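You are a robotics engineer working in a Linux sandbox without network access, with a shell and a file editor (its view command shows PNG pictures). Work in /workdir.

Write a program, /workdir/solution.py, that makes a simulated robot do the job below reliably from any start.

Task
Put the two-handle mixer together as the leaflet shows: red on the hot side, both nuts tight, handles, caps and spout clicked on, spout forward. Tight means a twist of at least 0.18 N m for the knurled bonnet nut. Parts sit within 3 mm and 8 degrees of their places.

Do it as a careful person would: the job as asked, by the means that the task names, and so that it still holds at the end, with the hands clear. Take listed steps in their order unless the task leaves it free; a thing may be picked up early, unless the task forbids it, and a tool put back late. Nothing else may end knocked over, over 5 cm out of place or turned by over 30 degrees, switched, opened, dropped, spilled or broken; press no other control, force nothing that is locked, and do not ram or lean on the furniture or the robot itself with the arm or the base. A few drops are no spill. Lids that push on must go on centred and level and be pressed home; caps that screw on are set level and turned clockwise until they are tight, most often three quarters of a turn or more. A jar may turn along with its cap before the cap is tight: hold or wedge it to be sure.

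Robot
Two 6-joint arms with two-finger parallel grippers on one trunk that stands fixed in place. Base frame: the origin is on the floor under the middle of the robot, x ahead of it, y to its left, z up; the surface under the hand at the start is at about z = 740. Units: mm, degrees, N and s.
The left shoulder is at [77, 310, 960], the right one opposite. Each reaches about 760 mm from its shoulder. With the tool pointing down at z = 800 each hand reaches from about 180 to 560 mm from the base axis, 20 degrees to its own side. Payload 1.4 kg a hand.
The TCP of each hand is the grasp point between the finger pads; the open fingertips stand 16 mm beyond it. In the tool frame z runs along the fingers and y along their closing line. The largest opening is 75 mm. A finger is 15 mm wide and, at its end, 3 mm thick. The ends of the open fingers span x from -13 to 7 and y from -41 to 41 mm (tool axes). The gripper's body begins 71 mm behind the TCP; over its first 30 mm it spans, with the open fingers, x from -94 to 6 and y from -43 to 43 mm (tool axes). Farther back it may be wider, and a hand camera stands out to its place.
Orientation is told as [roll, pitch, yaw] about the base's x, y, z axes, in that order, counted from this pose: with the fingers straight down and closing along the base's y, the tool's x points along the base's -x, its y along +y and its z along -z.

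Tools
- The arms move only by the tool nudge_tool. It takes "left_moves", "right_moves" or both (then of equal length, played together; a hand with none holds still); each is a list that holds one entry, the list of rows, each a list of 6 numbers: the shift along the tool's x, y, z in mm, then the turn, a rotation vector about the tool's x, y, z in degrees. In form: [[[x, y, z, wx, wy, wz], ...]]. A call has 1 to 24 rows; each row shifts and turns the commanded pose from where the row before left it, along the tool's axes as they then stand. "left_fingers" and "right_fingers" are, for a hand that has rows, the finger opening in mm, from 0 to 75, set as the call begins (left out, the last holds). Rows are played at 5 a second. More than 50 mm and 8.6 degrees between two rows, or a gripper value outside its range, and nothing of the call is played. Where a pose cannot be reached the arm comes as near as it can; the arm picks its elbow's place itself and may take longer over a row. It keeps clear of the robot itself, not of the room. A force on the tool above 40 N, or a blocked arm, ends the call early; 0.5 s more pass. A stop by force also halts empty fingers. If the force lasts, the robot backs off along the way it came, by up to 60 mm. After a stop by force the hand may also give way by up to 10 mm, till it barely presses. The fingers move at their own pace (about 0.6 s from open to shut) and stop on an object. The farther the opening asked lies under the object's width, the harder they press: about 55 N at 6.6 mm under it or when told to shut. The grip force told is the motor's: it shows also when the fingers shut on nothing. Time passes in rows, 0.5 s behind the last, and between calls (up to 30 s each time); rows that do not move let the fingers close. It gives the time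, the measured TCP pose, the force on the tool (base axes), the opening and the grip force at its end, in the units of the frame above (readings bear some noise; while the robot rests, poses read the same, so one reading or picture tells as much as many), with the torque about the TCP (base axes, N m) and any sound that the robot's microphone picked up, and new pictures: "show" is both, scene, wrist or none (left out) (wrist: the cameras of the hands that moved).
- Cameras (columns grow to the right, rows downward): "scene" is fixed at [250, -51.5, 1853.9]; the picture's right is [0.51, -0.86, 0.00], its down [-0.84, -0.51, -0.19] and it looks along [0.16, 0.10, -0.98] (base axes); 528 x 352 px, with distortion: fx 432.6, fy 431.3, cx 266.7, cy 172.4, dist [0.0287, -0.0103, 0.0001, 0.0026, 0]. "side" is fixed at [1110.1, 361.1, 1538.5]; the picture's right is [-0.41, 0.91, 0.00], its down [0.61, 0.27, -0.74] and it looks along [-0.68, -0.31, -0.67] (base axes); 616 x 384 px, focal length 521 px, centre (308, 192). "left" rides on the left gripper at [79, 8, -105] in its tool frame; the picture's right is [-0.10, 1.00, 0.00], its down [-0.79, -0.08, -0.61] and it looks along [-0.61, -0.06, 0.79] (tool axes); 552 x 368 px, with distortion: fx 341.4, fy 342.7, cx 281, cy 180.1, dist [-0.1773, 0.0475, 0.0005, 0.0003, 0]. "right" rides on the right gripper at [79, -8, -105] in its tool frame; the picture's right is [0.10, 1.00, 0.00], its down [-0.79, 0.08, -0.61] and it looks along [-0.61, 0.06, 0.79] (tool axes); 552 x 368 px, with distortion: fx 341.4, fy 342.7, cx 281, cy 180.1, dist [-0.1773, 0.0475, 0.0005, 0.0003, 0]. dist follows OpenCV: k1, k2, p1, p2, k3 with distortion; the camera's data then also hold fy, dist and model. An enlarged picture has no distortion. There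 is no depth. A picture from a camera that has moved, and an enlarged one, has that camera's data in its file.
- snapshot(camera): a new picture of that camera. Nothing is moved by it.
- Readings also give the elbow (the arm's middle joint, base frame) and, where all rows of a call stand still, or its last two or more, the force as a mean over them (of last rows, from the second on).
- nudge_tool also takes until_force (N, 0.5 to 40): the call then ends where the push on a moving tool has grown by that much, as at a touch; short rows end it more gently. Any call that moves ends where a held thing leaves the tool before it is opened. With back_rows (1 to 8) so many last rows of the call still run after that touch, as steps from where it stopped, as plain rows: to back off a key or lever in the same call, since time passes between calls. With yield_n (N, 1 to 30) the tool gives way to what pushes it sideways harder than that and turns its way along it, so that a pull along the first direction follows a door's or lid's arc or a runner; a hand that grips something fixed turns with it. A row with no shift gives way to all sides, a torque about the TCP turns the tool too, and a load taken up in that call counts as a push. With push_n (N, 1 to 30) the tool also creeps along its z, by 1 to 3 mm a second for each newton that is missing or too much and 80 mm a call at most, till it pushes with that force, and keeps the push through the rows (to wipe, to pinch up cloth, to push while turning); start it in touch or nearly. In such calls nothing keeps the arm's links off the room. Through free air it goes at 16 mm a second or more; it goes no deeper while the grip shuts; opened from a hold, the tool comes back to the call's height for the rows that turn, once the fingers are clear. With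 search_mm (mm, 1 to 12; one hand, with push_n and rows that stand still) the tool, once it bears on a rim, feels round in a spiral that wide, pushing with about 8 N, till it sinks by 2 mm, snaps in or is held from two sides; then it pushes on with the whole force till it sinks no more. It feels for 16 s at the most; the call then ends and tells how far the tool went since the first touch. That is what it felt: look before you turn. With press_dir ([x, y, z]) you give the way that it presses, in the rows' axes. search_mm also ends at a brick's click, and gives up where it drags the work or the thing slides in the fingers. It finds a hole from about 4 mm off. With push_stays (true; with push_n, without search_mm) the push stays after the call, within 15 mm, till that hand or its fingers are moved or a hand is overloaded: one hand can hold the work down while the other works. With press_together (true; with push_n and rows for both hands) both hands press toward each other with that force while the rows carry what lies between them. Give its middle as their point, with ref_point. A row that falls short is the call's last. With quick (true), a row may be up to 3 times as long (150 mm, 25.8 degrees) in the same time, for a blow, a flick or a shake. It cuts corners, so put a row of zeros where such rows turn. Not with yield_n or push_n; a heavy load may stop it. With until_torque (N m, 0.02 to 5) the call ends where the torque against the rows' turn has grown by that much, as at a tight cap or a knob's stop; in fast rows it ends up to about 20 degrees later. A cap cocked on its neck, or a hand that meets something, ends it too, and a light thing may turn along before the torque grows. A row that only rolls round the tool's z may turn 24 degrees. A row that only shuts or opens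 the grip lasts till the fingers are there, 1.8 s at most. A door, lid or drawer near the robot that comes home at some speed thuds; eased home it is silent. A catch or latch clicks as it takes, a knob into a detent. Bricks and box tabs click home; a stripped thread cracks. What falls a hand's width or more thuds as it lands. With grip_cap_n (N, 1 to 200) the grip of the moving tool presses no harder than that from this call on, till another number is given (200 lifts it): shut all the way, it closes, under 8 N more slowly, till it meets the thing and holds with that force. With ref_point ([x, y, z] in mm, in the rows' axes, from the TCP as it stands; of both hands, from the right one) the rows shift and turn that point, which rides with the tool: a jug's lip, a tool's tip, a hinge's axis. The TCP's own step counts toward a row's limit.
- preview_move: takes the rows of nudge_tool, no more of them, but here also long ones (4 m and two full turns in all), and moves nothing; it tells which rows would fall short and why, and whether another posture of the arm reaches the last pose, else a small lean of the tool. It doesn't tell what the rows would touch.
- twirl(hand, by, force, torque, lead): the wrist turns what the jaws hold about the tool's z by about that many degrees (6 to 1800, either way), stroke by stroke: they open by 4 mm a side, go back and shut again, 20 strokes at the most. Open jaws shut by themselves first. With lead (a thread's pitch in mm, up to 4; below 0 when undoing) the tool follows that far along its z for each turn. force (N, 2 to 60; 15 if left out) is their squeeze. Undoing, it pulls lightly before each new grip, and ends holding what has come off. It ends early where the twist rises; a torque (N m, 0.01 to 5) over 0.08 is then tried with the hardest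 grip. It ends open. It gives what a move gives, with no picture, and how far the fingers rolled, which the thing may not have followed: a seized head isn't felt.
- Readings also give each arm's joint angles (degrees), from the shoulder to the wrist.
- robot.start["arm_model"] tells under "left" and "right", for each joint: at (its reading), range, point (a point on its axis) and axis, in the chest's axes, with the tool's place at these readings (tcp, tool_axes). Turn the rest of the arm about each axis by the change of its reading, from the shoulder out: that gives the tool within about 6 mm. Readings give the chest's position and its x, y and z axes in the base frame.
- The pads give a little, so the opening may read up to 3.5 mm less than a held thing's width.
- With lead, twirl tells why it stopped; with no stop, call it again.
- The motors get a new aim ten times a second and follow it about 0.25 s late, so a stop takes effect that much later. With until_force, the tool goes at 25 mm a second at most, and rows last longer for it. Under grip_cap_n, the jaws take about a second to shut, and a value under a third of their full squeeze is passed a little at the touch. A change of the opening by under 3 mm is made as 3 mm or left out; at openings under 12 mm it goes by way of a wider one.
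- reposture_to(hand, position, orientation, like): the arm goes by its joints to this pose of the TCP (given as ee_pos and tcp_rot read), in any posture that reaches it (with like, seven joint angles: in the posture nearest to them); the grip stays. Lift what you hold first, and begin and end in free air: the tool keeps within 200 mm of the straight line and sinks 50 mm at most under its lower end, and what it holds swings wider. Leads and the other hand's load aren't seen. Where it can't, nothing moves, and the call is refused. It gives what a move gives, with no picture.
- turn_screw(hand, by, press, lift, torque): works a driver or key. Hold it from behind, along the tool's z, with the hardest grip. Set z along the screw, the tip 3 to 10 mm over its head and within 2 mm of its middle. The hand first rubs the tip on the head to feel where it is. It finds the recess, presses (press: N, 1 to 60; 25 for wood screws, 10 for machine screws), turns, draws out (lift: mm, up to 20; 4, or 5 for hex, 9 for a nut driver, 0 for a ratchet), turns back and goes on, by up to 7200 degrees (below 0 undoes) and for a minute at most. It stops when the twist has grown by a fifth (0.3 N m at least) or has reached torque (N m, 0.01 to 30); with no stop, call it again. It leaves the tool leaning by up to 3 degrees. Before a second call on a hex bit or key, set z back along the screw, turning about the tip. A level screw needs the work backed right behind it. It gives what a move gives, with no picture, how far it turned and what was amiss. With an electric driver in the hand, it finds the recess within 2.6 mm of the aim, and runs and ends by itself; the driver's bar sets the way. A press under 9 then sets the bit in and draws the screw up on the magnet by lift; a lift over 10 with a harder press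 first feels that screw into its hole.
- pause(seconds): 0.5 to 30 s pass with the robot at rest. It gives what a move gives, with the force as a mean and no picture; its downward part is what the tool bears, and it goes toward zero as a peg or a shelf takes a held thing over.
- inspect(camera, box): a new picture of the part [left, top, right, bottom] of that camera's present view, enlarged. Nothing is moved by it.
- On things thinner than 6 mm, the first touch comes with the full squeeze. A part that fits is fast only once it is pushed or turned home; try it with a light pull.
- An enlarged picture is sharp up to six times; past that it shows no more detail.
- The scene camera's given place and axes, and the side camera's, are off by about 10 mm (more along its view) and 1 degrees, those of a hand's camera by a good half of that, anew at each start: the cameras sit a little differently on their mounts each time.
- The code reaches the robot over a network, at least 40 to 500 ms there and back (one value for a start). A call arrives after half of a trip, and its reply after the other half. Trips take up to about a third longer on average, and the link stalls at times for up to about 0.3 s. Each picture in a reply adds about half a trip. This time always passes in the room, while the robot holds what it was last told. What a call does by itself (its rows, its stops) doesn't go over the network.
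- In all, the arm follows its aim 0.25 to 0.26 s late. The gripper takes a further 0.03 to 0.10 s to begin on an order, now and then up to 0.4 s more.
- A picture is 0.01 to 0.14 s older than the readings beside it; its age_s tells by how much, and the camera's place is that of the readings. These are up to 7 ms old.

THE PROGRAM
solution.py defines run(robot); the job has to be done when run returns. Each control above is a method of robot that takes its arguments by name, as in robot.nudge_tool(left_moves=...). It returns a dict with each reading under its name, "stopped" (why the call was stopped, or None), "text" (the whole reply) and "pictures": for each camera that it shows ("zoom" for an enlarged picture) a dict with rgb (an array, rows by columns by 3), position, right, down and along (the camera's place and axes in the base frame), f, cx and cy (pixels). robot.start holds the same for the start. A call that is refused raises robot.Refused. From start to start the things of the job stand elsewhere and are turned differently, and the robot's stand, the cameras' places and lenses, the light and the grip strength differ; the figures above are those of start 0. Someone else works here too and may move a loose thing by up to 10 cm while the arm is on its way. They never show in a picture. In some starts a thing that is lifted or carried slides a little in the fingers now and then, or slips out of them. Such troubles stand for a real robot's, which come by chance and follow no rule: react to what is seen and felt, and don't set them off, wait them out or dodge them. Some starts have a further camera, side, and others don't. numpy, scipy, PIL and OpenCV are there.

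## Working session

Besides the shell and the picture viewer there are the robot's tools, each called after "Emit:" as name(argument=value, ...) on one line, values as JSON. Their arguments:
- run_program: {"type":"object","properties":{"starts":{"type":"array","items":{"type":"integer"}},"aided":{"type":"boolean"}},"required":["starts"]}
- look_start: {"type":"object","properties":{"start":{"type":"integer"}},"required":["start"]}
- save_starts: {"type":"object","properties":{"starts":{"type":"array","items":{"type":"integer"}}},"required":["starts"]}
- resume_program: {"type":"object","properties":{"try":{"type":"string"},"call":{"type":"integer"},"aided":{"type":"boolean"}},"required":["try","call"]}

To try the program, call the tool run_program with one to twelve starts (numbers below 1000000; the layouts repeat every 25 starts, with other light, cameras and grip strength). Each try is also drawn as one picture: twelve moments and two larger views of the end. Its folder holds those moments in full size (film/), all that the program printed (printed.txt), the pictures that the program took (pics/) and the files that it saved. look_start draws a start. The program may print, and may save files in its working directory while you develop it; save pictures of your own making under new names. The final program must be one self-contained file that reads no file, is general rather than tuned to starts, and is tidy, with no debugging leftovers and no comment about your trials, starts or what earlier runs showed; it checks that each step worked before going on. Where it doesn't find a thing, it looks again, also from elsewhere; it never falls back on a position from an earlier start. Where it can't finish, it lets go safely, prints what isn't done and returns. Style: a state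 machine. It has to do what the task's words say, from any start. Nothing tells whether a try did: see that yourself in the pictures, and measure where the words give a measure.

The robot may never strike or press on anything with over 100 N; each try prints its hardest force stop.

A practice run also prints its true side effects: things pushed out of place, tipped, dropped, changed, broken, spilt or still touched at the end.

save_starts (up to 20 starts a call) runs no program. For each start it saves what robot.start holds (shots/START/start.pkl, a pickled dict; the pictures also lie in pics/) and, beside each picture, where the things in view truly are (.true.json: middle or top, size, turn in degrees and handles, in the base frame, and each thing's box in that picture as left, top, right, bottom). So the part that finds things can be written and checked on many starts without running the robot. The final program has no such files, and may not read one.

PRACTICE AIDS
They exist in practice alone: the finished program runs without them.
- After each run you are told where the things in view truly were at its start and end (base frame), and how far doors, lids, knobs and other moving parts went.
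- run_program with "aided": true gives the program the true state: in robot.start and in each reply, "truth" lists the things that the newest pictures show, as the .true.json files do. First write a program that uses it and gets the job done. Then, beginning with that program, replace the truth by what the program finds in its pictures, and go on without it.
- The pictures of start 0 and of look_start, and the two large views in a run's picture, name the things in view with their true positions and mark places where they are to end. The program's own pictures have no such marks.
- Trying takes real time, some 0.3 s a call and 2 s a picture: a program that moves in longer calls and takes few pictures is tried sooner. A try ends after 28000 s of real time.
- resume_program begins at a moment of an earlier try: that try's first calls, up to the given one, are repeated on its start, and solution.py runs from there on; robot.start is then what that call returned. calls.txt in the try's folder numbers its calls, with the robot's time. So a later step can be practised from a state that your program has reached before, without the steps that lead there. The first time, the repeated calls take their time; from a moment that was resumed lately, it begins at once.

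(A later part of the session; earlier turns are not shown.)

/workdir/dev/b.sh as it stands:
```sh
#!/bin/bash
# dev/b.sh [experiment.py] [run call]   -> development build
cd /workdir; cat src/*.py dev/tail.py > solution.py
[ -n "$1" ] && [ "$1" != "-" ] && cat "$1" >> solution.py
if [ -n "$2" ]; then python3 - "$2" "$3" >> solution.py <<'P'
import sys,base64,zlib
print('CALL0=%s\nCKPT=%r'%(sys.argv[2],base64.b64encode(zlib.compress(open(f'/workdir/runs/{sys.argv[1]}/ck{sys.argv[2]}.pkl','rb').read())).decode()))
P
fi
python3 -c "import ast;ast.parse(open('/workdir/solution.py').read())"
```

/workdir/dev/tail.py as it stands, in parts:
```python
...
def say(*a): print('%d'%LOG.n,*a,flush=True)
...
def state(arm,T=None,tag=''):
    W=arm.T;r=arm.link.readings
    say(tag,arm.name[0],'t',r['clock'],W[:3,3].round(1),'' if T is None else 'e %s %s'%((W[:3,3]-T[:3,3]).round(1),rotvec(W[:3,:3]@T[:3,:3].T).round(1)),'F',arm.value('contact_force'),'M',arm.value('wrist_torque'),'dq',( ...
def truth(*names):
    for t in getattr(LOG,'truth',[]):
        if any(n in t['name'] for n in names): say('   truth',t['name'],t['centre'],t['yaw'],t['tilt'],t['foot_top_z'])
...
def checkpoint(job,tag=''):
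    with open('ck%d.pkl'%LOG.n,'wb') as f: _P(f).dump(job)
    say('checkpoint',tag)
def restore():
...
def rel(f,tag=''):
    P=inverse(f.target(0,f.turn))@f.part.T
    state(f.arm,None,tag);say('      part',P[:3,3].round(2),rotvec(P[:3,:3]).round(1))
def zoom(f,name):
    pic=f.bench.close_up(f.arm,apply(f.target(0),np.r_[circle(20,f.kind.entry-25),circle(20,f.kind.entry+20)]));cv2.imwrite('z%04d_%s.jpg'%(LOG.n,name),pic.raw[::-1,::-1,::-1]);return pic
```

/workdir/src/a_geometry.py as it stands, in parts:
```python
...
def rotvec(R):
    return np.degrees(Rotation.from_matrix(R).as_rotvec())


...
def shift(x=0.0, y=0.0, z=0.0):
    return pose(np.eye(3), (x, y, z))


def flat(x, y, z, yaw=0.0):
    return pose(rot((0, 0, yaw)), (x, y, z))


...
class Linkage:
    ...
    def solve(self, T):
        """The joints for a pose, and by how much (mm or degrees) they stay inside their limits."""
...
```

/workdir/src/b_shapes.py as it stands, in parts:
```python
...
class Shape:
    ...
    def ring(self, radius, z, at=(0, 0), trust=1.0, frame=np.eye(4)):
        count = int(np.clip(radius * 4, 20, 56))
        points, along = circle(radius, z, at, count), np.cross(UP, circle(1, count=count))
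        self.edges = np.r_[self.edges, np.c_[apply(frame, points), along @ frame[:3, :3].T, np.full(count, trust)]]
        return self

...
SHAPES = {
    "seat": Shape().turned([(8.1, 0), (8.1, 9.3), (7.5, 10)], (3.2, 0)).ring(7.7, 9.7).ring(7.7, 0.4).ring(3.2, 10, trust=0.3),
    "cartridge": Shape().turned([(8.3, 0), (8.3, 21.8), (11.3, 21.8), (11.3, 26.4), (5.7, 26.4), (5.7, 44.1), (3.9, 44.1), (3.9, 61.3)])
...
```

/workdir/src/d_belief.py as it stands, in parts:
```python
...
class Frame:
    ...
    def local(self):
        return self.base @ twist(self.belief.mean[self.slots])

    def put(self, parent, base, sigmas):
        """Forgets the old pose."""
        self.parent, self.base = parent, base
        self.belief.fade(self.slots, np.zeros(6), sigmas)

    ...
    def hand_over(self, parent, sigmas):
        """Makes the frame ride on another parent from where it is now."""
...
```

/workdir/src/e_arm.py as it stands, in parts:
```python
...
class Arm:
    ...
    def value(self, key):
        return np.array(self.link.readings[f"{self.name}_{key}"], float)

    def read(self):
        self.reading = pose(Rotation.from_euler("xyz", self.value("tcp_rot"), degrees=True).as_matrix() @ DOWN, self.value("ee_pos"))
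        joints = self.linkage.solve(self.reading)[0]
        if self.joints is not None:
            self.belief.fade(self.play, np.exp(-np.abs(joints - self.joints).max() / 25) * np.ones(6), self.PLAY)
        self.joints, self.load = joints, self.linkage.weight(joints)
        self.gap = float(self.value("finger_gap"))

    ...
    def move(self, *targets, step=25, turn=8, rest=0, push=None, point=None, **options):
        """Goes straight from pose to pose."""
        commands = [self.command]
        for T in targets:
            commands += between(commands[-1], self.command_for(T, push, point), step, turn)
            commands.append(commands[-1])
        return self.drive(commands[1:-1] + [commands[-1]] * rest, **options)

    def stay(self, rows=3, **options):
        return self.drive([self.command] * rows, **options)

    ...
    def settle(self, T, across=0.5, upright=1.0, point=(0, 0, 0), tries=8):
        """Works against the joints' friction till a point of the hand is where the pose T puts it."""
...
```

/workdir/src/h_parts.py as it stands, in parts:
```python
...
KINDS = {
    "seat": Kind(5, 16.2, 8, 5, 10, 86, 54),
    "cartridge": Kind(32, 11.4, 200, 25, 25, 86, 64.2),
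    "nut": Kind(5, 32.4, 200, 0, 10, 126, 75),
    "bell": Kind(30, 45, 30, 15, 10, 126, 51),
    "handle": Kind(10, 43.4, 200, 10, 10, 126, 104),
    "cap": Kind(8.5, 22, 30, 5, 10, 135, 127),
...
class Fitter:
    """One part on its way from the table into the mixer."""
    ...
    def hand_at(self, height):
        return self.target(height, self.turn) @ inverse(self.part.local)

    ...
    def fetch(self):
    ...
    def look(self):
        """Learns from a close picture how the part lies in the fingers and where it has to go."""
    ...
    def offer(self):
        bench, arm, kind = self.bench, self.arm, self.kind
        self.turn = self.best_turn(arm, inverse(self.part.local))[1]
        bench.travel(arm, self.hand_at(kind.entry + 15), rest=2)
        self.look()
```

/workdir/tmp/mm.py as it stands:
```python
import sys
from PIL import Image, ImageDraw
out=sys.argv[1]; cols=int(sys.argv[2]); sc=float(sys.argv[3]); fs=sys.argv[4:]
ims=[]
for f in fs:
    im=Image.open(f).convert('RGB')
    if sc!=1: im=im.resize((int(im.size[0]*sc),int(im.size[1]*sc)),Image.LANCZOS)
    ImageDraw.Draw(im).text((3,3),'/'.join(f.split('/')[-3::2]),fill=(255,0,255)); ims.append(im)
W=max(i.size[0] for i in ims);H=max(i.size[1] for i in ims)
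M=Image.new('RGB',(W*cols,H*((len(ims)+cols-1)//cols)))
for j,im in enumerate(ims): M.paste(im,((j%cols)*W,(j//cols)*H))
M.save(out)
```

View /workdir/tmp/a.png

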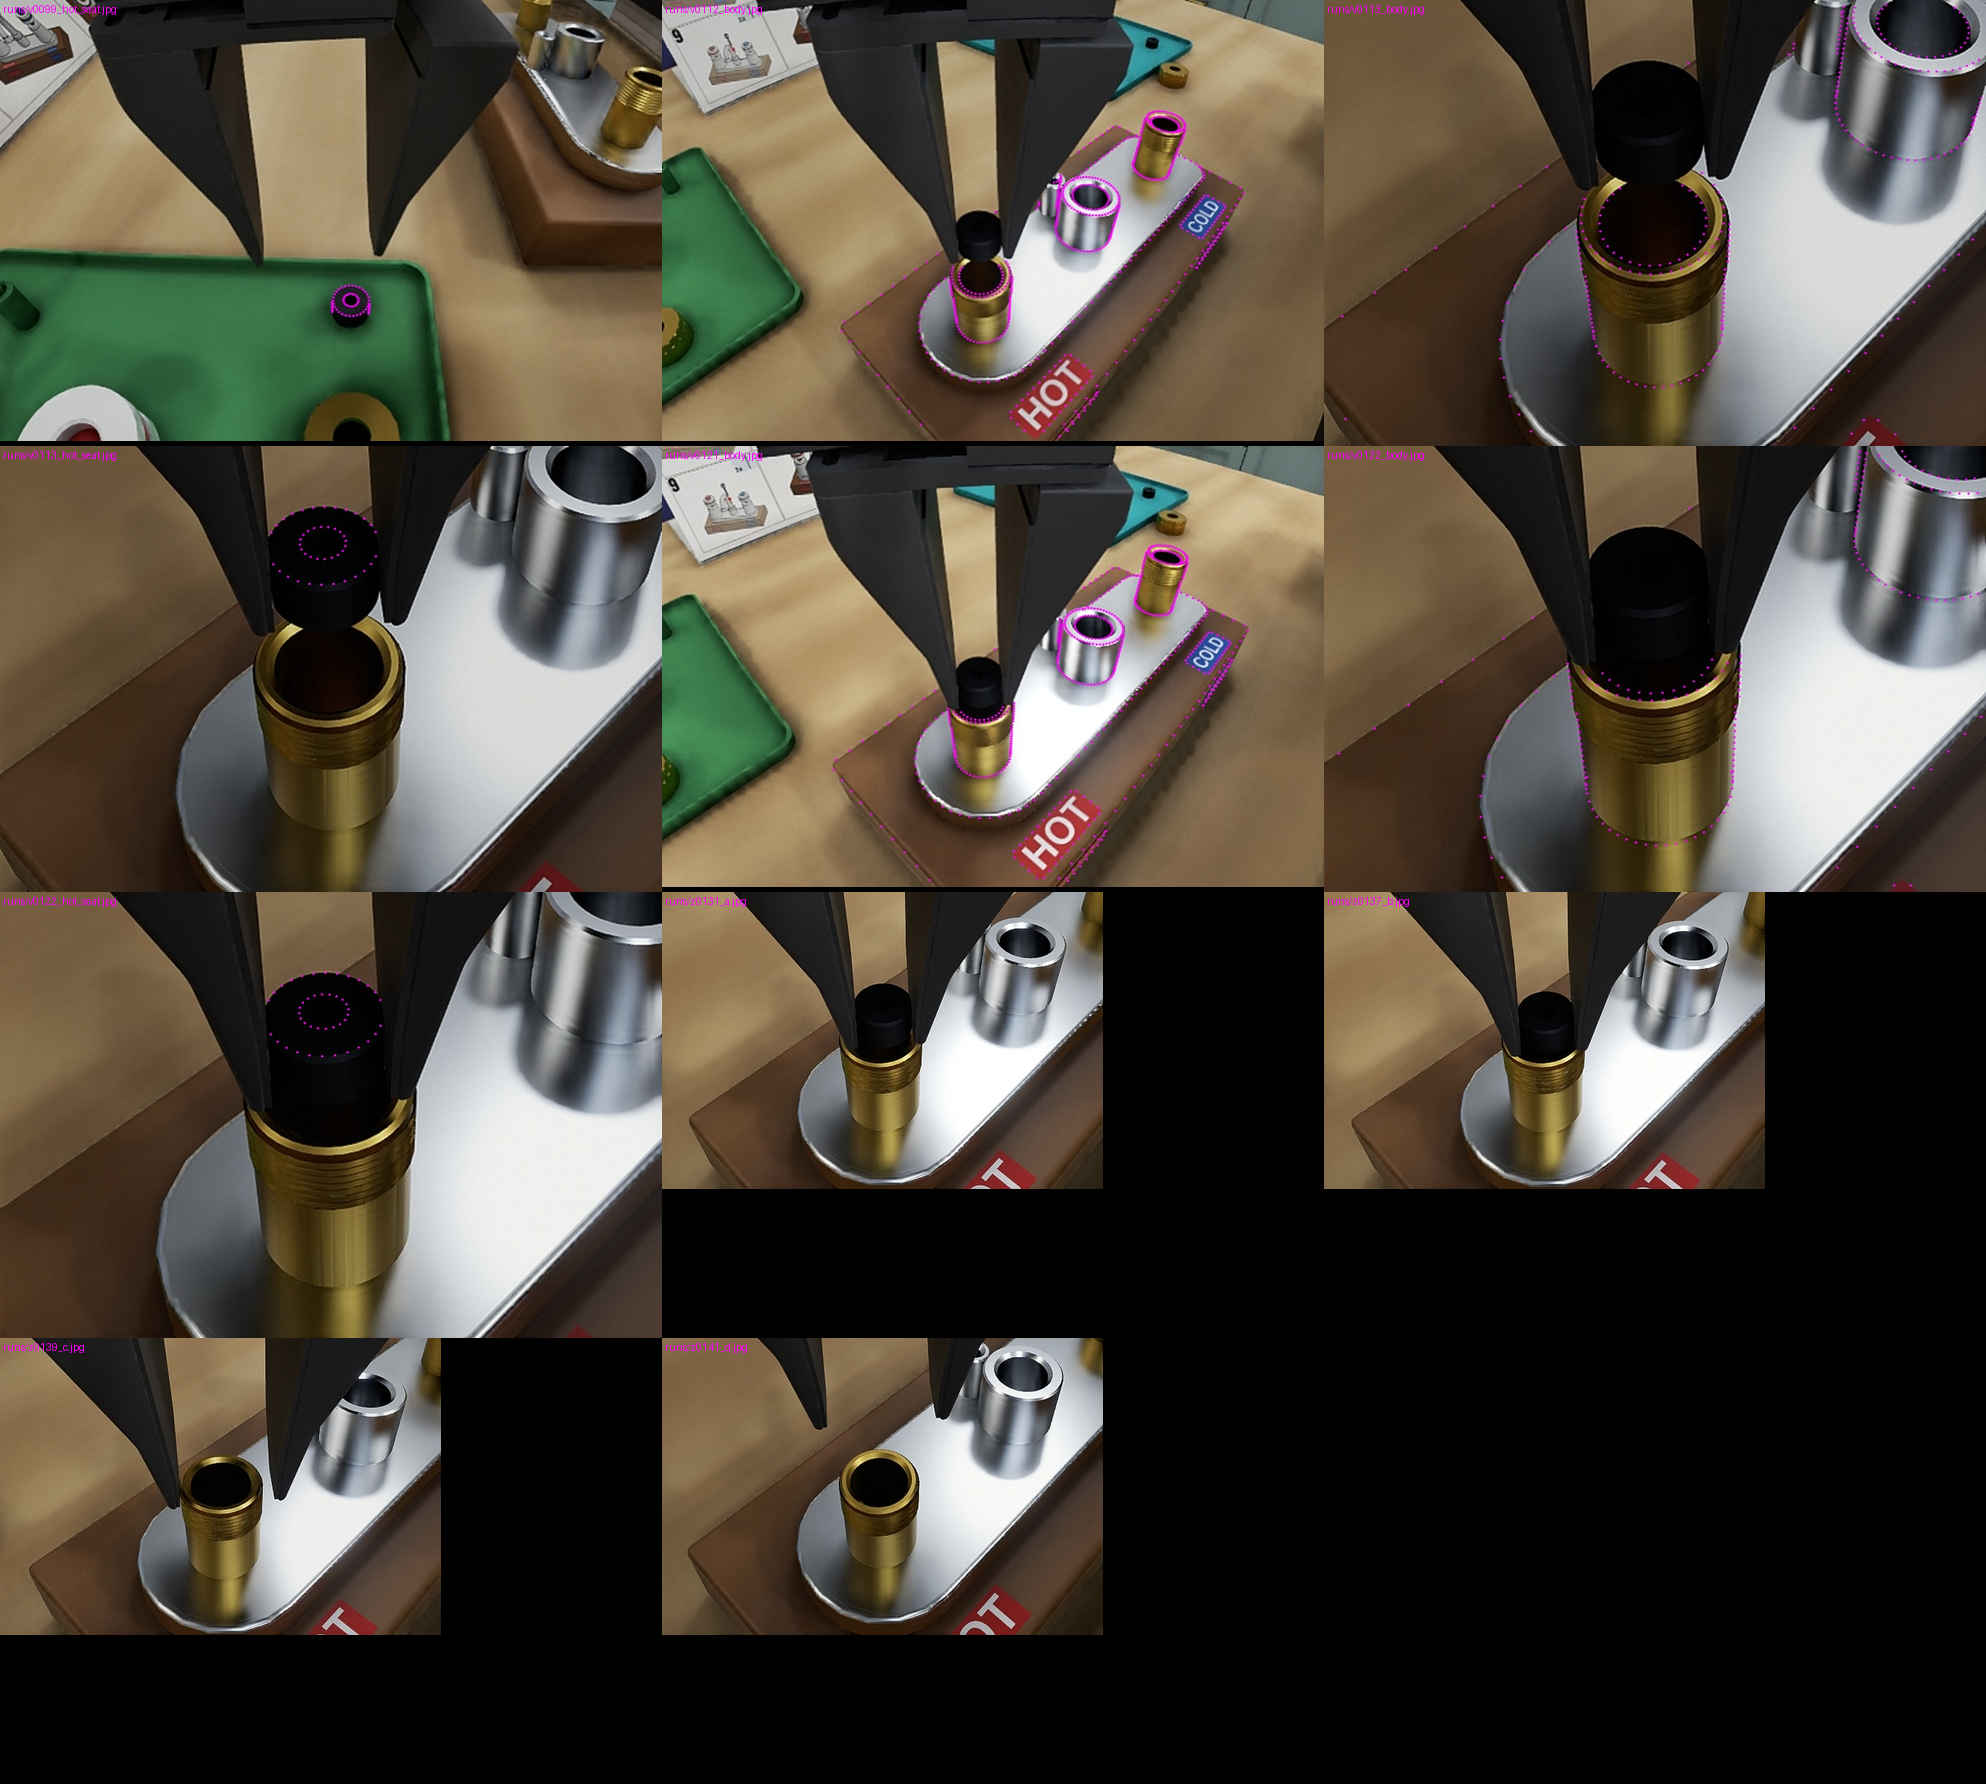

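```bash
cd /workdir; cat >> dev/tail.py <<'E'
def down(f,hs,lat=True):
    arm=f.arm
    for h in hs:
        r=arm.move(f.hand_at(h),step=2);rel(f,h)
        if r['stopped']: break
def hover(f,h=3):
    arm=f.arm;T=f.hand_at(f.kind.entry+h)
    arm.move(T,step=5);f.look();T=f.hand_at(f.kind.entry+h);arm.settle(T,.4,1,f.part.local[:3,3]);rel(f)
def letgo(f,spare=12,up=50):
    arm=f.arm;arm.move(arm.T,step=3);arm.stay(4,fingers=f.kind.width+spare);f.part.hand_over(f.body,[1,1,1,2,2,2]);arm.move(shift(z=up)@arm.T,step=10,show='wrist',rest=2)
E
sed -i 's/^def rel(f,tag=.*$/def rel(f,tag=""):/; ' dev/tail.py
python3 - <<'E'
s=open('/workdir/dev/tail.py').read()
s=s.replace("""    state(f.arm,None,tag);say('      part',P[:3,3].round(2),rotvec(P[:3,:3]).round(1))""","""    a=f.arm;say(tag,'part',P[:3,3].round(1),rotvec(P[:3,:3]).round(1),'F',a.value('contact_force'),'M',a.value('wrist_torque'),'dq',(a.linkage.solve(a.command)[0]-a.joints).round(1),'gap',a.gap)""")
open('/workdir/dev/tail.py','w').write(s)
s=open('/workdir/src/b_shapes.py').read()
s=s.replace('''.ring(7.7, 9.7).ring(7.7, 0.4).ring(3.2, 10, trust=0.3)''','''.ring(7.7, 9.7).ring(8.0, 0.5).ring(3.2, 10, trust=0.3)''')
open('/workdir/src/b_shapes.py','w').write(s)
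E
cat > dev/x4.py <<'E'
def main(R):
    b=restore();body=b.things['body'];b.things['hot seat'].put(body,flat(-76,0,52),[.3]*6)
    f=Fitter(b,'hot cartridge');f.fetch();zoom(f,'lift')
    f.offer();rel(f);hover(f);checkpoint(f);zoom(f,'a');truth('hot cart')
    down(f,[87,85,83,81,79,76,73,70,67,64,61,58,55])
    zoom(f,'b');truth('hot cart')
    letgo(f);truth('hot cart');zoom(f,'d');checkpoint(b)
E
dev/b.sh dev/x4.py 018_start0 141
```

```text
(no output)
```

Emit:
resume_program(try="018_start0", call=141, aided=true)

```text
start 0: the program ran to its end; ended at 250 s after 44 calls; force stops 0; side effects: none; picture: runs/019_start0/film.png
truly, at the start (base frame, mm): faucet body middle [537.0, -52.0, 783.0], turned -128.0 degrees; rubber seat middle [442.0, 146.0, 749.0], turned -10.0 degrees; hot cartridge middle [600.0, 230.0, 775.0], turned -90.0 degrees; cover bell middle [525.0, 290.0, 768.0], turned -90.0 degrees; rubber seat middle [445.0, -380.0, 749.0], turned -90.0 degrees; cold cartridge middle [600.0, -315.0, 775.0], turned -90.0 degrees; cover bell middle [525.0, -260.0, 768.0], turned -90.0 degrees; drain lift rod middle [600.0, 160.0, 794.0], turned -90.0 degrees; knurled bonnet nut middle [441.0, 205.0, 752.0], turned 18.0 degrees; red banded handle middle [529.0, 220.0, 759.0], turned 28.0 degrees; hot index cap middle [459.0, 366.0, 748.0], turned 37.0 degrees; knurled bonnet nut middle [383.0, -313.0, 748.0], turned 151.0 degrees; blue banded handle middle [525.0, -340.0, 759.0], turned -90.0 degrees; cold index cap middle [465.0, -280.0, 752.0], turned 140.0 degrees; faucet spout middle [564.0, -385.0, 801.0], turned -90.0 degrees; faucet fittings tray middle [525.0, -320.0, 754.0], turned -90.0 degrees
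truly, at the end (base frame, mm): faucet body middle [300.0, -6.0, 783.0], turned -90.0 degrees; rubber seat middle [300.0, 70.0, 797.0], turned 32.0 degrees; hot cartridge middle [300.0, 69.0, 833.0], turned -122.0 degrees; cover bell middle [525.0, 290.0, 768.0], turned -90.0 degrees; rubber seat middle [445.0, -380.0, 749.0], turned -90.0 degrees; cold cartridge middle [600.0, -315.0, 775.0], turned -90.0 degrees; cover bell middle [525.0, -260.0, 768.0], turned -90.0 degrees; drain lift rod middle [600.0, 161.0, 794.0], turned -90.0 degrees; knurled bonnet nut middle [441.0, 205.0, 752.0], turned 18.0 degrees; red banded handle middle [529.0, 220.0, 759.0], turned 29.0 degrees; hot index cap middle [459.0, 366.0, 748.0], turned 37.0 degrees; knurled bonnet nut middle [383.0, -313.0, 748.0], turned 151.0 degrees; blue banded handle middle [525.0, -340.0, 759.0], turned -90.0 degrees; cold index cap middle [465.0, -280.0, 752.0], turned 140.0 degrees; faucet spout middle [564.0, -385.0, 801.0], turned -90.0 degrees; faucet tray middle [525.0, 230.0, 754.0], turned -90.0 degrees
2.7   0.  101. ] [ 0.9 -0.1  0.2] F [ 0.7 -0.1  0.3] M [-0.01  0.04 -0.08] dq [ 0.3  0.1 -0.5  0.3 -0.4  0.1] gap 10.3
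161   see body  ok 0.52 off [ 0.5  0.  -0.  -0.   0.1 -0.1] moved [ 0. -0.  0.  0.  0.  0.] sur 3 0.3s
162   see hot cartridge zoom ok 0.51 off [ 0.1  0.2  0.4  0.7 -0.1  0. ] moved [ 0.   0.2  0.3  0.6 -0.1 -0. ] sur 1 0.1s
162   see body zoom ok 0.48 off [-0.1  0.1  0.  -0.1  0.3 -0. ] moved [-0.  0.  0.  0.  0.  0.] sur 5 0.2s
166  part [ 0.  -0.1 88.9] [-0.2  0.2 -0. ] F [ 2.4 -1.1 -0.5] M [0.05 0.01 0.  ] dq [-0.  -0.4 -0.8  0.8 -0.8 -0. ] gap 10.3
166 checkpoint 
167    truth hot cartridge [300.0, 69.0, 858.0] -122.0 2 [827.0, 890.0]
168 87 part [-0.4  0.7 88.2] [-0.   0.2 -0. ] F [ 0.  -0.5  1.7] M [0.06 0.06 0.03] dq [ 0.1 -0.3 -0.7  0.7 -0.8  0. ] gap 10.3
169 85 part [ 0.2  2.  88.2] [ 0.2  0.1 -0. ] F [0.2 0.  0.3] M [0.02 0.02 0.  ] dq [-0.  -0.2 -0.3  0.5 -0.8 -0. ] gap 10.3
170 83 part [-0.2  2.1 86.4] [ 0.2  0.1 -0.1] F [ 0.3 -0.5  1.1] M [0.07 0.02 0.06] dq [ 0.1 -0.1 -0.3  0.4 -0.7  0.1] gap 10.3
171 81 part [-0.1  0.6 84.9] [ 0.1  0.2 -0. ] F [0.6 0.  2.1] M [-0.01  0.04 -0.01] dq [-0.   0.1 -0.4  0.2 -0.8 -0. ] gap 10.3
172 79 part [-0.1 -0.2 81.5] [ 0.1  0.2 -0.1] F [0.4 0.3 0.4] M [0.05 0.02 0.02] dq [-0.   0.2 -0.8  0.5 -0.8  0.1] gap 10.3
173 76 part [-0.5  0.3 79.4] [-0.   0.2 -0. ] F [0.5 0.3 1. ] M [0.06 0.01 0.04] dq [ 0.1  0.1 -0.5  0.2 -0.8  0. ] gap 10.3
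174 73 part [-0.5  0.4 76.9] [-0.   0.2 -0. ] F [0.1 0.7 0.6] M [0.09 0.04 0.  ] dq [ 0.1  0.1 -0.4  0.  -0.8  0.1] gap 10.3
175 70 part [-0.2  0.2 73.6] [-0.1  0.2 -0. ] F [0.  0.  1.2] M [ 0.05  0.02 -0.01] dq [ 0.   0.1 -0.4 -0.  -0.8 -0. ] gap 10.3
176 67 part [-0.5  0.4 69.9] [-0.   0.2 -0.1] F [ 1.1 -2.6  2.2] M [0.1  0.08 0.05] dq [ 0.1  0.1 -0.6  0.3 -0.8  0.1] gap 10.3
177 64 part [-1.1  0.1 66.7] [-0.2  0.2  0. ] F [-2.2  1.5  3.3] M [0.09 0.07 0.04] dq [ 0.2 -0.1 -0.4  0.1 -0.8  0.1] gap 10.3
178 61 part [-0.3 -0.1 64. ] [-0.2  0.3 -0. ] F [-0.7  1.2  2.2] M [0.06 0.01 0.  ] dq [-0.1 -0.  -0.4 -0.  -0.9 -0. ] gap 10.3
179 58 part [-0.2 -0.1 63.9] [-0.2  0.3 -0.1] F [0.6 0.7 4.2] M [-0.02  0.   -0.03] dq [-0.1  0.4 -0.1 -0.7 -0.9  0. ] gap 10.3
180 55 part [-0.1  0.  63.7] [-0.1  0.3 -0.1] F [-0.5  1.7  6.6] M [ 0.   -0.04 -0.01] dq [-0.1  0.8  0.2 -1.3 -0.9  0. ] gap 10.3
181    truth hot cartridge [300.0, 69.0, 834.0] -122.0 2 [802.0, 865.0]
184    truth hot cartridge [300.0, 69.0, 833.0] -122.0 0 [802.0, 864.0]
185 checkpoint 
calls 185 real 59 s
```

```bash
cd /workdir; cat > dev/sh.sh <<'E'
#!/bin/bash
# dev/sh.sh [cols] [scale] [glob]: print the newest run and montage its pictures
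cd /workdir; r=runs/$(ls runs | tail -1); [ -n "$R" ] && r=runs/$R; cut -c1-230 $r/printed.txt | head -${N:-150}; rm -f tmp/a.png; python3 tmp/mm.py tmp/a.png ${1:-4} ${2:-0.6} $(ls $r/${3:-[vz]*.jpg} | sort -t/ -k3.2)
E
chmod +x dev/sh.sh; sed -i 's/W=max(i.size\[0\] for i in ims);H=max(i.size\[1\] for i in ims)/W=max(i.size[0] for i in ims);ims=[i.resize((W,i.size[1]*W\/\/i.size[0]),Image.LANCZOS) for i in ims];H=max(i.size[1] for i in ims)/' tmp/mm.py; N=22 dev/sh.sh
```

```text
141    grasp hot cartridge left -7 25 33.4
142   see hot cartridge  ok 0.52 off [-1.7 -4.5 -0.6  1.2 -0.2  0.1] moved [-1.  -3.4 -0.1  1.1 -0.1 -0. ] sur 2 0.3s
144    close_in -35 [-0.19  0.57 -1.07]
146    close_in -12 [0.58 0.64 0.12]
149    close_in 0 [ 0.14  0.75 -0.26]
150    shut 10.5 54.4
151    lift 5 [-0.63 -0.19 -4.  ] [ 4.6 -0.4 -0.5]
152    lift 10 [-0.7  -0.68 -5.42] [-0.5  0.  -2.4]
153    lift 15 [-1.8   1.68 -4.15] [ 7.4 -1.1 -3.6]
154    lift 20 [-0.95 -0.44  0.07] [ 8.8 -0.5 -1.2]
155    lift 25 [-1.69  0.02 -2.24] [ 0.6 -0.7 -0.8]
158   see body  ok 0.51 off [-1.5 -0.6 -1.  -0.   0.3  0.1] moved [ 0.  -0.1  0.   0.   0.   0.1] sur 2 0.2s
159   see hot cartridge  ok 0.51 off [ 0.2  0.8  1.3  1.2 -0.5  0. ] moved [ 0.1  0.6  1.2  0.8 -0.4 -0. ] sur 3 0.1s
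159   see body  ok 0.48 off [-0.1  0.1  0.  -0.   0.1  0.1] moved [-0. -0.  0.  0.  0.  0.] sur 1 0.2s
159  part [ -2.7   0.  101. ] [ 0.9 -0.1  0.2] F [ 0.7 -0.1  0.3] M [-0.01  0.04 -0.08] dq [ 0.3  0.1 -0.5  0.3 -0.4  0.1] gap 10.3
161   see body  ok 0.52 off [ 0.5  0.  -0.  -0.   0.1 -0.1] moved [ 0. -0.  0.  0.  0.  0.] sur 3 0.3s
162   see hot cartridge zoom ok 0.51 off [ 0.1  0.2  0.4  0.7 -0.1  0. ] moved [ 0.   0.2  0.3  0.6 -0.1 -0. ] sur 1 0.1s
162   see body zoom ok 0.48 off [-0.1  0.1  0.  -0.1  0.3 -0. ] moved [-0.  0.  0.  0.  0.  0.] sur 5 0.2s
166  part [ 0.  -0.1 88.9] [-0.2  0.2 -0. ] F [ 2.4 -1.1 -0.5] M [0.05 0.01 0.  ] dq [-0.  -0.4 -0.8  0.8 -0.8 -0. ] gap 10.3
166 checkpoint 
167    truth hot cartridge [300.0, 69.0, 858.0] -122.0 2 [827.0, 890.0]
168 87 part [-0.4  0.7 88.2] [-0.   0.2 -0. ] F [ 0.  -0.5  1.7] M [0.06 0.06 0.03] dq [ 0.1 -0.3 -0.7  0.7 -0.8  0. ] gap 10.3
```

View /workdir/tmp/a.png

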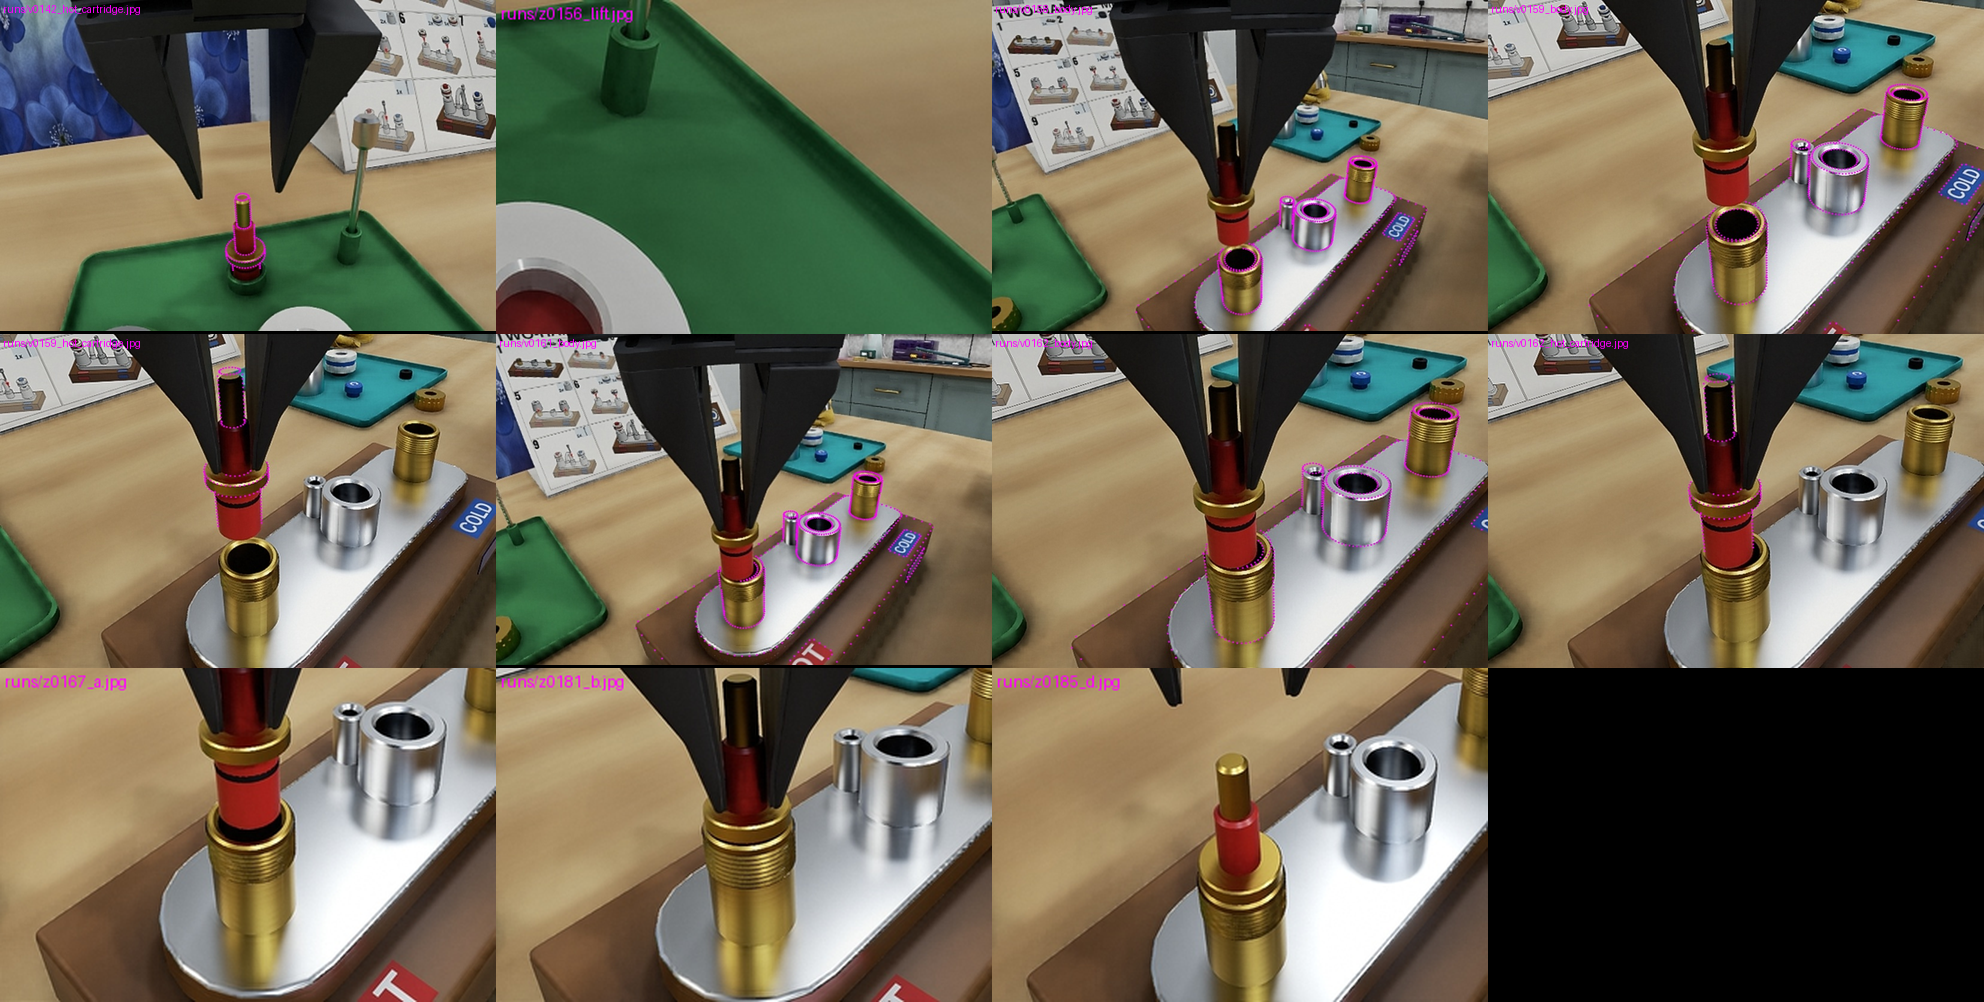

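```bash
cd /workdir; sed -i 's/"seat": Kind(5, 16.2, 8, 5, 10, 86, 54)/"seat": Kind(5, 16.2, 8, 5, 10, 86, 52)/; s/25, 25, 86, 64.2)/25, 25, 86, 62)/; s/10, 126, 75)/10, 124, 75)/; s/10, 126, 51)/10, 124, 51)/; s/10, 126, 104)/10, 124, 104)/' src/h_parts.py
cat > dev/x5.py <<'E'
def main(R):
    b=restore();body=b.things['body'];b.things['hot cartridge'].put(body,flat(-76,0,61),[.3]*6)
    f=Fitter(b,'hot nut');f.fetch()
    f.offer();rel(f);hover(f);checkpoint(f);zoom(f,'a');truth('nut')
    down(f,[124,120,116,112,109,106,103,100,96,92,89,86,83,80,77,74])
    f.kind.entry=95
    zoom(f,'b');truth('nut');checkpoint(f)
    arm=f.arm
    r=b.link('twirl',hand=arm.name,by=720,force=20,torque=0.25,lead=1.5);print(r['text'][-600:]);rel(f);zoom(f,'c');b.link('pause',seconds=.5);b.link('snapshot',camera='left');truth('nut')
E
dev/b.sh dev/x5.py 019_start0 185
```

```text
(no output)
```

Emit:
resume_program(try="019_start0", call=185, aided=true)

```text
start 0: the program ran to its end; ended at 380 s after 49 calls; force stops 0; side effects: none; picture: runs/020_start0/film.png
truly, at the start (base frame, mm): faucet body middle [537.0, -52.0, 783.0], turned -128.0 degrees; rubber seat middle [442.0, 146.0, 749.0], turned -10.0 degrees; hot cartridge middle [600.0, 230.0, 775.0], turned -90.0 degrees; cover bell middle [525.0, 290.0, 768.0], turned -90.0 degrees; rubber seat middle [445.0, -380.0, 749.0], turned -90.0 degrees; cold cartridge middle [600.0, -315.0, 775.0], turned -90.0 degrees; cover bell middle [525.0, -260.0, 768.0], turned -90.0 degrees; drain lift rod middle [600.0, 160.0, 794.0], turned -90.0 degrees; knurled bonnet nut middle [441.0, 205.0, 752.0], turned 18.0 degrees; red banded handle middle [529.0, 220.0, 759.0], turned 28.0 degrees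; hot index cap middle [459.0, 366.0, 748.0], turned 37.0 degrees; knurled bonnet nut middle [383.0, -313.0, 748.0], turned 151.0 degrees; blue banded handle middle [525.0, -340.0, 759.0], turned -90.0 degrees; cold index cap middle [465.0, -280.0, 752.0], turned 140.0 degrees; faucet spout middle [564.0, -385.0, 801.0], turned -90.0 degrees; faucet fittings tray middle [525.0, -320.0, 754.0], turned -90.0 degrees
truly, at the end (base frame, mm): faucet body middle [300.0, -7.0, 783.0], turned -90.0 degrees; hot cartridge middle [300.0, 69.0, 833.0], turned -122.0 degrees; cover bell middle [525.0, 290.0, 768.0], turned -90.0 degrees; rubber seat middle [445.0, -380.0, 749.0], turned -90.0 degrees; cold cartridge middle [600.0, -315.0, 775.0], turned -90.0 degrees; cover bell middle [525.0, -260.0, 768.0], turned -90.0 degrees; drain lift rod middle [600.0, 161.0, 794.0], turned -90.0 degrees; knurled bonnet nut middle [300.0, 69.0, 831.0], turned -108.0 degrees; red banded handle middle [529.0, 220.0, 759.0], turned 29.0 degrees; hot index cap middle [459.0, 366.0, 748.0], turned 37.0 degrees; knurled bonnet nut middle [383.0, -313.0, 748.0], turned 151.0 degrees; blue banded handle middle [525.0, -340.0, 759.0], turned -90.0 degrees; cold index cap middle [465.0, -280.0, 752.0], turned 140.0 degrees; faucet spout middle [564.0, -385.0, 801.0], turned -90.0 degrees; faucet tray middle [525.0, 230.0, 754.0], turned -90.0 degrees; faucet fittings tray middle [525.0, -320.0, 754.0], turned -90.0 degrees
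5 -0.3] M [ 0.03  0.02 -0.01] dq [-0.1  0.4 -0.4  0.1 -0.6 -0.5] gap 31.9
220 103 part [  0.3   1.5 106.1] [ 0.4  0.  -0. ] F [-0.1 -0.2  0.8] M [0.03 0.01 0.01] dq [-0.1  0.2 -0.3  0.3 -0.6 -0.4] gap 31.9
221 100 part [  0.6   1.4 103.4] [ 0.4  0.  -0. ] F [-0.2  0.1 -0.6] M [0.02 0.04 0.  ] dq [-0.1  0.3 -0.3  0.3 -0.6 -0.5] gap 31.9
222 96 part [ 0.1  0.7 99.5] [ 0.4  0.  -0. ] F [-1.6  1.3  0.9] M [0.06 0.04 0.03] dq [-0.1  0.4 -0.5  0.3 -0.6 -0.4] gap 31.9
223 92 part [ 0.7  1.2 95.8] [ 0.4  0.  -0. ] F [-0.9 -0.1  0.4] M [0.04 0.01 0.  ] dq [-0.2  0.4 -0.4  0.2 -0.6 -0.5] gap 31.9
224 89 part [ 0.4  1.  93.6] [ 0.4  0.1 -0. ] F [-0.8  0.7  1.9] M [0.   0.06 0.02] dq [-0.2  0.5 -0.3  0.1 -0.7 -0.5] gap 31.9
225 86 part [ 0.2  0.6 91.2] [ 0.5  0.1 -0. ] F [-0.9  0.   1.3] M [0.04 0.05 0.02] dq [-0.1  0.7 -0.5  0.1 -0.7 -0.5] gap 31.9
226 83 part [ 0.   0.6 85.7] [ 0.4  0.1 -0. ] F [-0.4  1.1  0.8] M [0.05 0.02 0.04] dq [-0.1  0.4 -0.7  0.5 -0.7 -0.4] gap 31.9
227 80 part [ 0.1  0.3 84. ] [ 0.4  0.3 -0.1] F [0.3 1.2 1.4] M [0.02 0.01 0.02] dq [-0.2  0.5 -0.5  0.2 -0.9 -0.4] gap 31.9
228 77 part [-0.5  0.3 82.4] [ 0.3  0.1 -0. ] F [-1.6  2.9  2.7] M [-0.04 -0.06  0.06] dq [-0.   0.7 -0.4 -0.1 -0.7 -0.3] gap 31.9
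229 74 part [ 0.4  0.3 82. ] [ 0.5  0.2 -0.1] F [-0.9  2.   3.7] M [-0.06  0.1   0.02] dq [-0.2  1.  -0.2 -0.5 -0.8 -0.5] gap 31.9
230    truth knurled bonnet nut [300.0, 69.0, 831.0] -8.0 0 [823.0, 840.0]
230    truth knurled bonnet nut [383.0, -313.0, 748.0] 151.0 0 [740.0, 757.0]
230 checkpoint 
   [231] twirl: fingers rolled: 103.0 | strokes: 5
t_gripper_force: 0.0
left_joint angles: [52.8, 16.7, 0.0, 121.3, 39.5, 89.6, -117.7]
left_elbow: [118.0, 224.1, 1212.9]
right_ee_pos: [255.5, -448.9, 984.2]
right_tcp_rot: [0.7, -0.3, -25.7]
right_contact_force: [0.1, 0.2, 0.0]
right_mean force: [-0.02, 0.02, -0.1]
right_wrist_torque: [-0.03, 0.0, -0.02]
right_finger_gap: 74.8
right_gripper_force: 0.0
right_joint angles: [-36.0, 3.4, 0.0, 100.0, 76.3, 89.2, -10.3]
right_elbow: [89.0, -320.8, 1224.2]
chest position: [0.2, 0.1, 960.0]
chest axes: [[1.0, 0.0, 0.0], [0.0, 1.0, 0.0], [0.0, 0.0, 1.0]]
stops so far: 1
fingers rolled: 103.0
strokes: 5
231  part [ 1.5  1.  67.4] [  -1.3    2.7 -128.2] F [ 1.3 -0.7  0.1] M [0.07 0.06 0.03] dq [ -8.4  10.4 -18.2   6.8  -1.4 119.4] gap 74.8
234    truth knurled bonnet nut [300.0, 69.0, 831.0] -108.0 0 [822.0, 839.0]
234    truth knurled bonnet nut [383.0, -313.0, 748.0] 151.0 0 [740.0, 757.0]
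calls 234 real 136 s
```

```bash
cd /workdir; N=32 dev/sh.sh
```

```text
185    grasp hot nut left -14 0 54.4
186   see hot nut  ok 0.56 off [-2.4  3.8 -0.6  0.7  0.5  0. ] moved [-1.8  3.  -0.1  0.5  0.4 -0. ] sur 1 0.2s
191    close_in -35 [-1.08  1.01 -1.41]
193    close_in -12 [0.12 0.01 0.44]
195    close_in 0 [-0.58  0.19 -0.18]
196    shut 31.9 55.2
197    lift 5 [-0.54  0.41 -4.67] [-1.2  0.4  0. ]
198    lift 10 [-3.31  1.86 -6.39] [ 2.9 -0.9 -2.6]
200   see body  ok 0.51 off [-0.6 -0.1  0.  -0.1  0.  -0.3] moved [-0.  0.  0.  0.  0.  0.] sur 1 0.3s
201   see hot nut zoom ok 0.54 off [-0.1  0.3 -0.4 -1.3 -0.  -0. ] moved [-0.1  0.2 -0.4 -1.3 -0.   0. ] sur 1 0.1s
201   see body zoom ok 0.49 off [-0.   0.1  0.3 -0.1 -0.   0.1] moved [-0.  0.  0.  0.  0.  0.] sur 4 0.2s
201  part [ -1.   -0.5 139. ] [-1.   0.   0.3] F [-0.1 -0.6  0.3] M [-0.01  0.05  0.  ] dq [ 0.2  0.5 -0.5  0.3 -0.1  0. ] gap 31.9
203   see body  ok 0.54 off [ 0.6 -0.2  0.  -0.1  0.  -0.1] moved [ 0. -0.  0.  0.  0. -0.] sur 1 0.3s
204   see hot nut zoom ok 0.54 off [-0.  0. -0.  0. -0. -0.] moved [ 0.  0. -0.  0. -0.  0.] sur 0 0.1s
204   see body zoom ok 0.50 off [-0.   0.2  0.3 -0.  -0.   0.1] moved [ 0. -0.  0.  0.  0. -0.] sur 3 0.1s
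212  part [  0.7  -0.7 127.2] [0. 0. 0.] F [-0.5  0.7 -0.3] M [-0.02 -0.01  0.03] dq [-0.2  0.  -0.8  0.6 -0.6 -0.5] gap 31.9
212 checkpoint 
213    truth knurled bonnet nut [299.0, 69.0, 876.0] -8.0 1 [868.0, 885.0]
213    truth knurled bonnet nut [383.0, -313.0, 748.0] 151.0 0 [740.0, 757.0]
214 124 part [  0.4   0.3 126.4] [0.1 0.  0. ] F [-0.3  0.9  0.1] M [-0.01  0.05  0.02] dq [-0.1  0.1 -0.3  0.2 -0.6 -0.5] gap 31.9
215 120 part [  0.2   1.5 122.7] [0.4 0.  0. ] F [-0.2  0.2  0.1] M [0.02 0.02 0.03] dq [-0.1  0.1 -0.3  0.4 -0.6 -0.4] gap 31.9
216 116 part [  0.3   0.8 118. ] [0.3 0.  0. ] F [-1.8 -0.7 -0.2] M [0.01 0.01 0.04] dq [-0.1  0.1 -0.5  0.5 -0.6 -0.4] gap 31.9
217 112 part [  0.6   0.1 114.5] [ 0.3  0.  -0. ] F [ 0.8 -0.1 -0.1] M [0.01 0.01 0.02] dq [-0.2  0.3 -0.6  0.4 -0.6 -0.5] gap 31.9
218 109 part [ -0.3   0.3 112.1] [0.3 0.  0.1] F [-1.6  0.7  2.1] M [0.04 0.04 0.06] dq [ 0.   0.4 -0.5  0.3 -0.6 -0.4] gap 31.9
219 106 part [  0.6   0.2 110. ] [ 0.3  0.  -0. ] F [ 0.5 -0.5 -0.3] M [ 0.03  0.02 -0.01] dq [-0.1  0.4 -0.4  0.1 -0.6 -0.5] gap 31.9
220 103 part [  0.3   1.5 106.1] [ 0.4  0.  -0. ] F [-0.1 -0.2  0.8] M [0.03 0.01 0.01] dq [-0.1  0.2 -0.3  0.3 -0.6 -0.4] gap 31.9
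221 100 part [  0.6   1.4 103.4] [ 0.4  0.  -0. ] F [-0.2  0.1 -0.6] M [0.02 0.04 0.  ] dq [-0.1  0.3 -0.3  0.3 -0.6 -0.5] gap 31.9
222 96 part [ 0.1  0.7 99.5] [ 0.4  0.  -0. ] F [-1.6  1.3  0.9] M [0.06 0.04 0.03] dq [-0.1  0.4 -0.5  0.3 -0.6 -0.4] gap 31.9
223 92 part [ 0.7  1.2 95.8] [ 0.4  0.  -0. ] F [-0.9 -0.1  0.4] M [0.04 0.01 0.  ] dq [-0.2  0.4 -0.4  0.2 -0.6 -0.5] gap 31.9
224 89 part [ 0.4  1.  93.6] [ 0.4  0.1 -0. ] F [-0.8  0.7  1.9] M [0.   0.06 0.02] dq [-0.2  0.5 -0.3  0.1 -0.7 -0.5] gap 31.9
225 86 part [ 0.2  0.6 91.2] [ 0.5  0.1 -0. ] F [-0.9  0.   1.3] M [0.04 0.05 0.02] dq [-0.1  0.7 -0.5  0.1 -0.7 -0.5] gap 31.9
226 83 part [ 0.   0.6 85.7] [ 0.4  0.1 -0. ] F [-0.4  1.1  0.8] M [0.05 0.02 0.04] dq [-0.1  0.4 -0.7  0.5 -0.7 -0.4] gap 31.9
```

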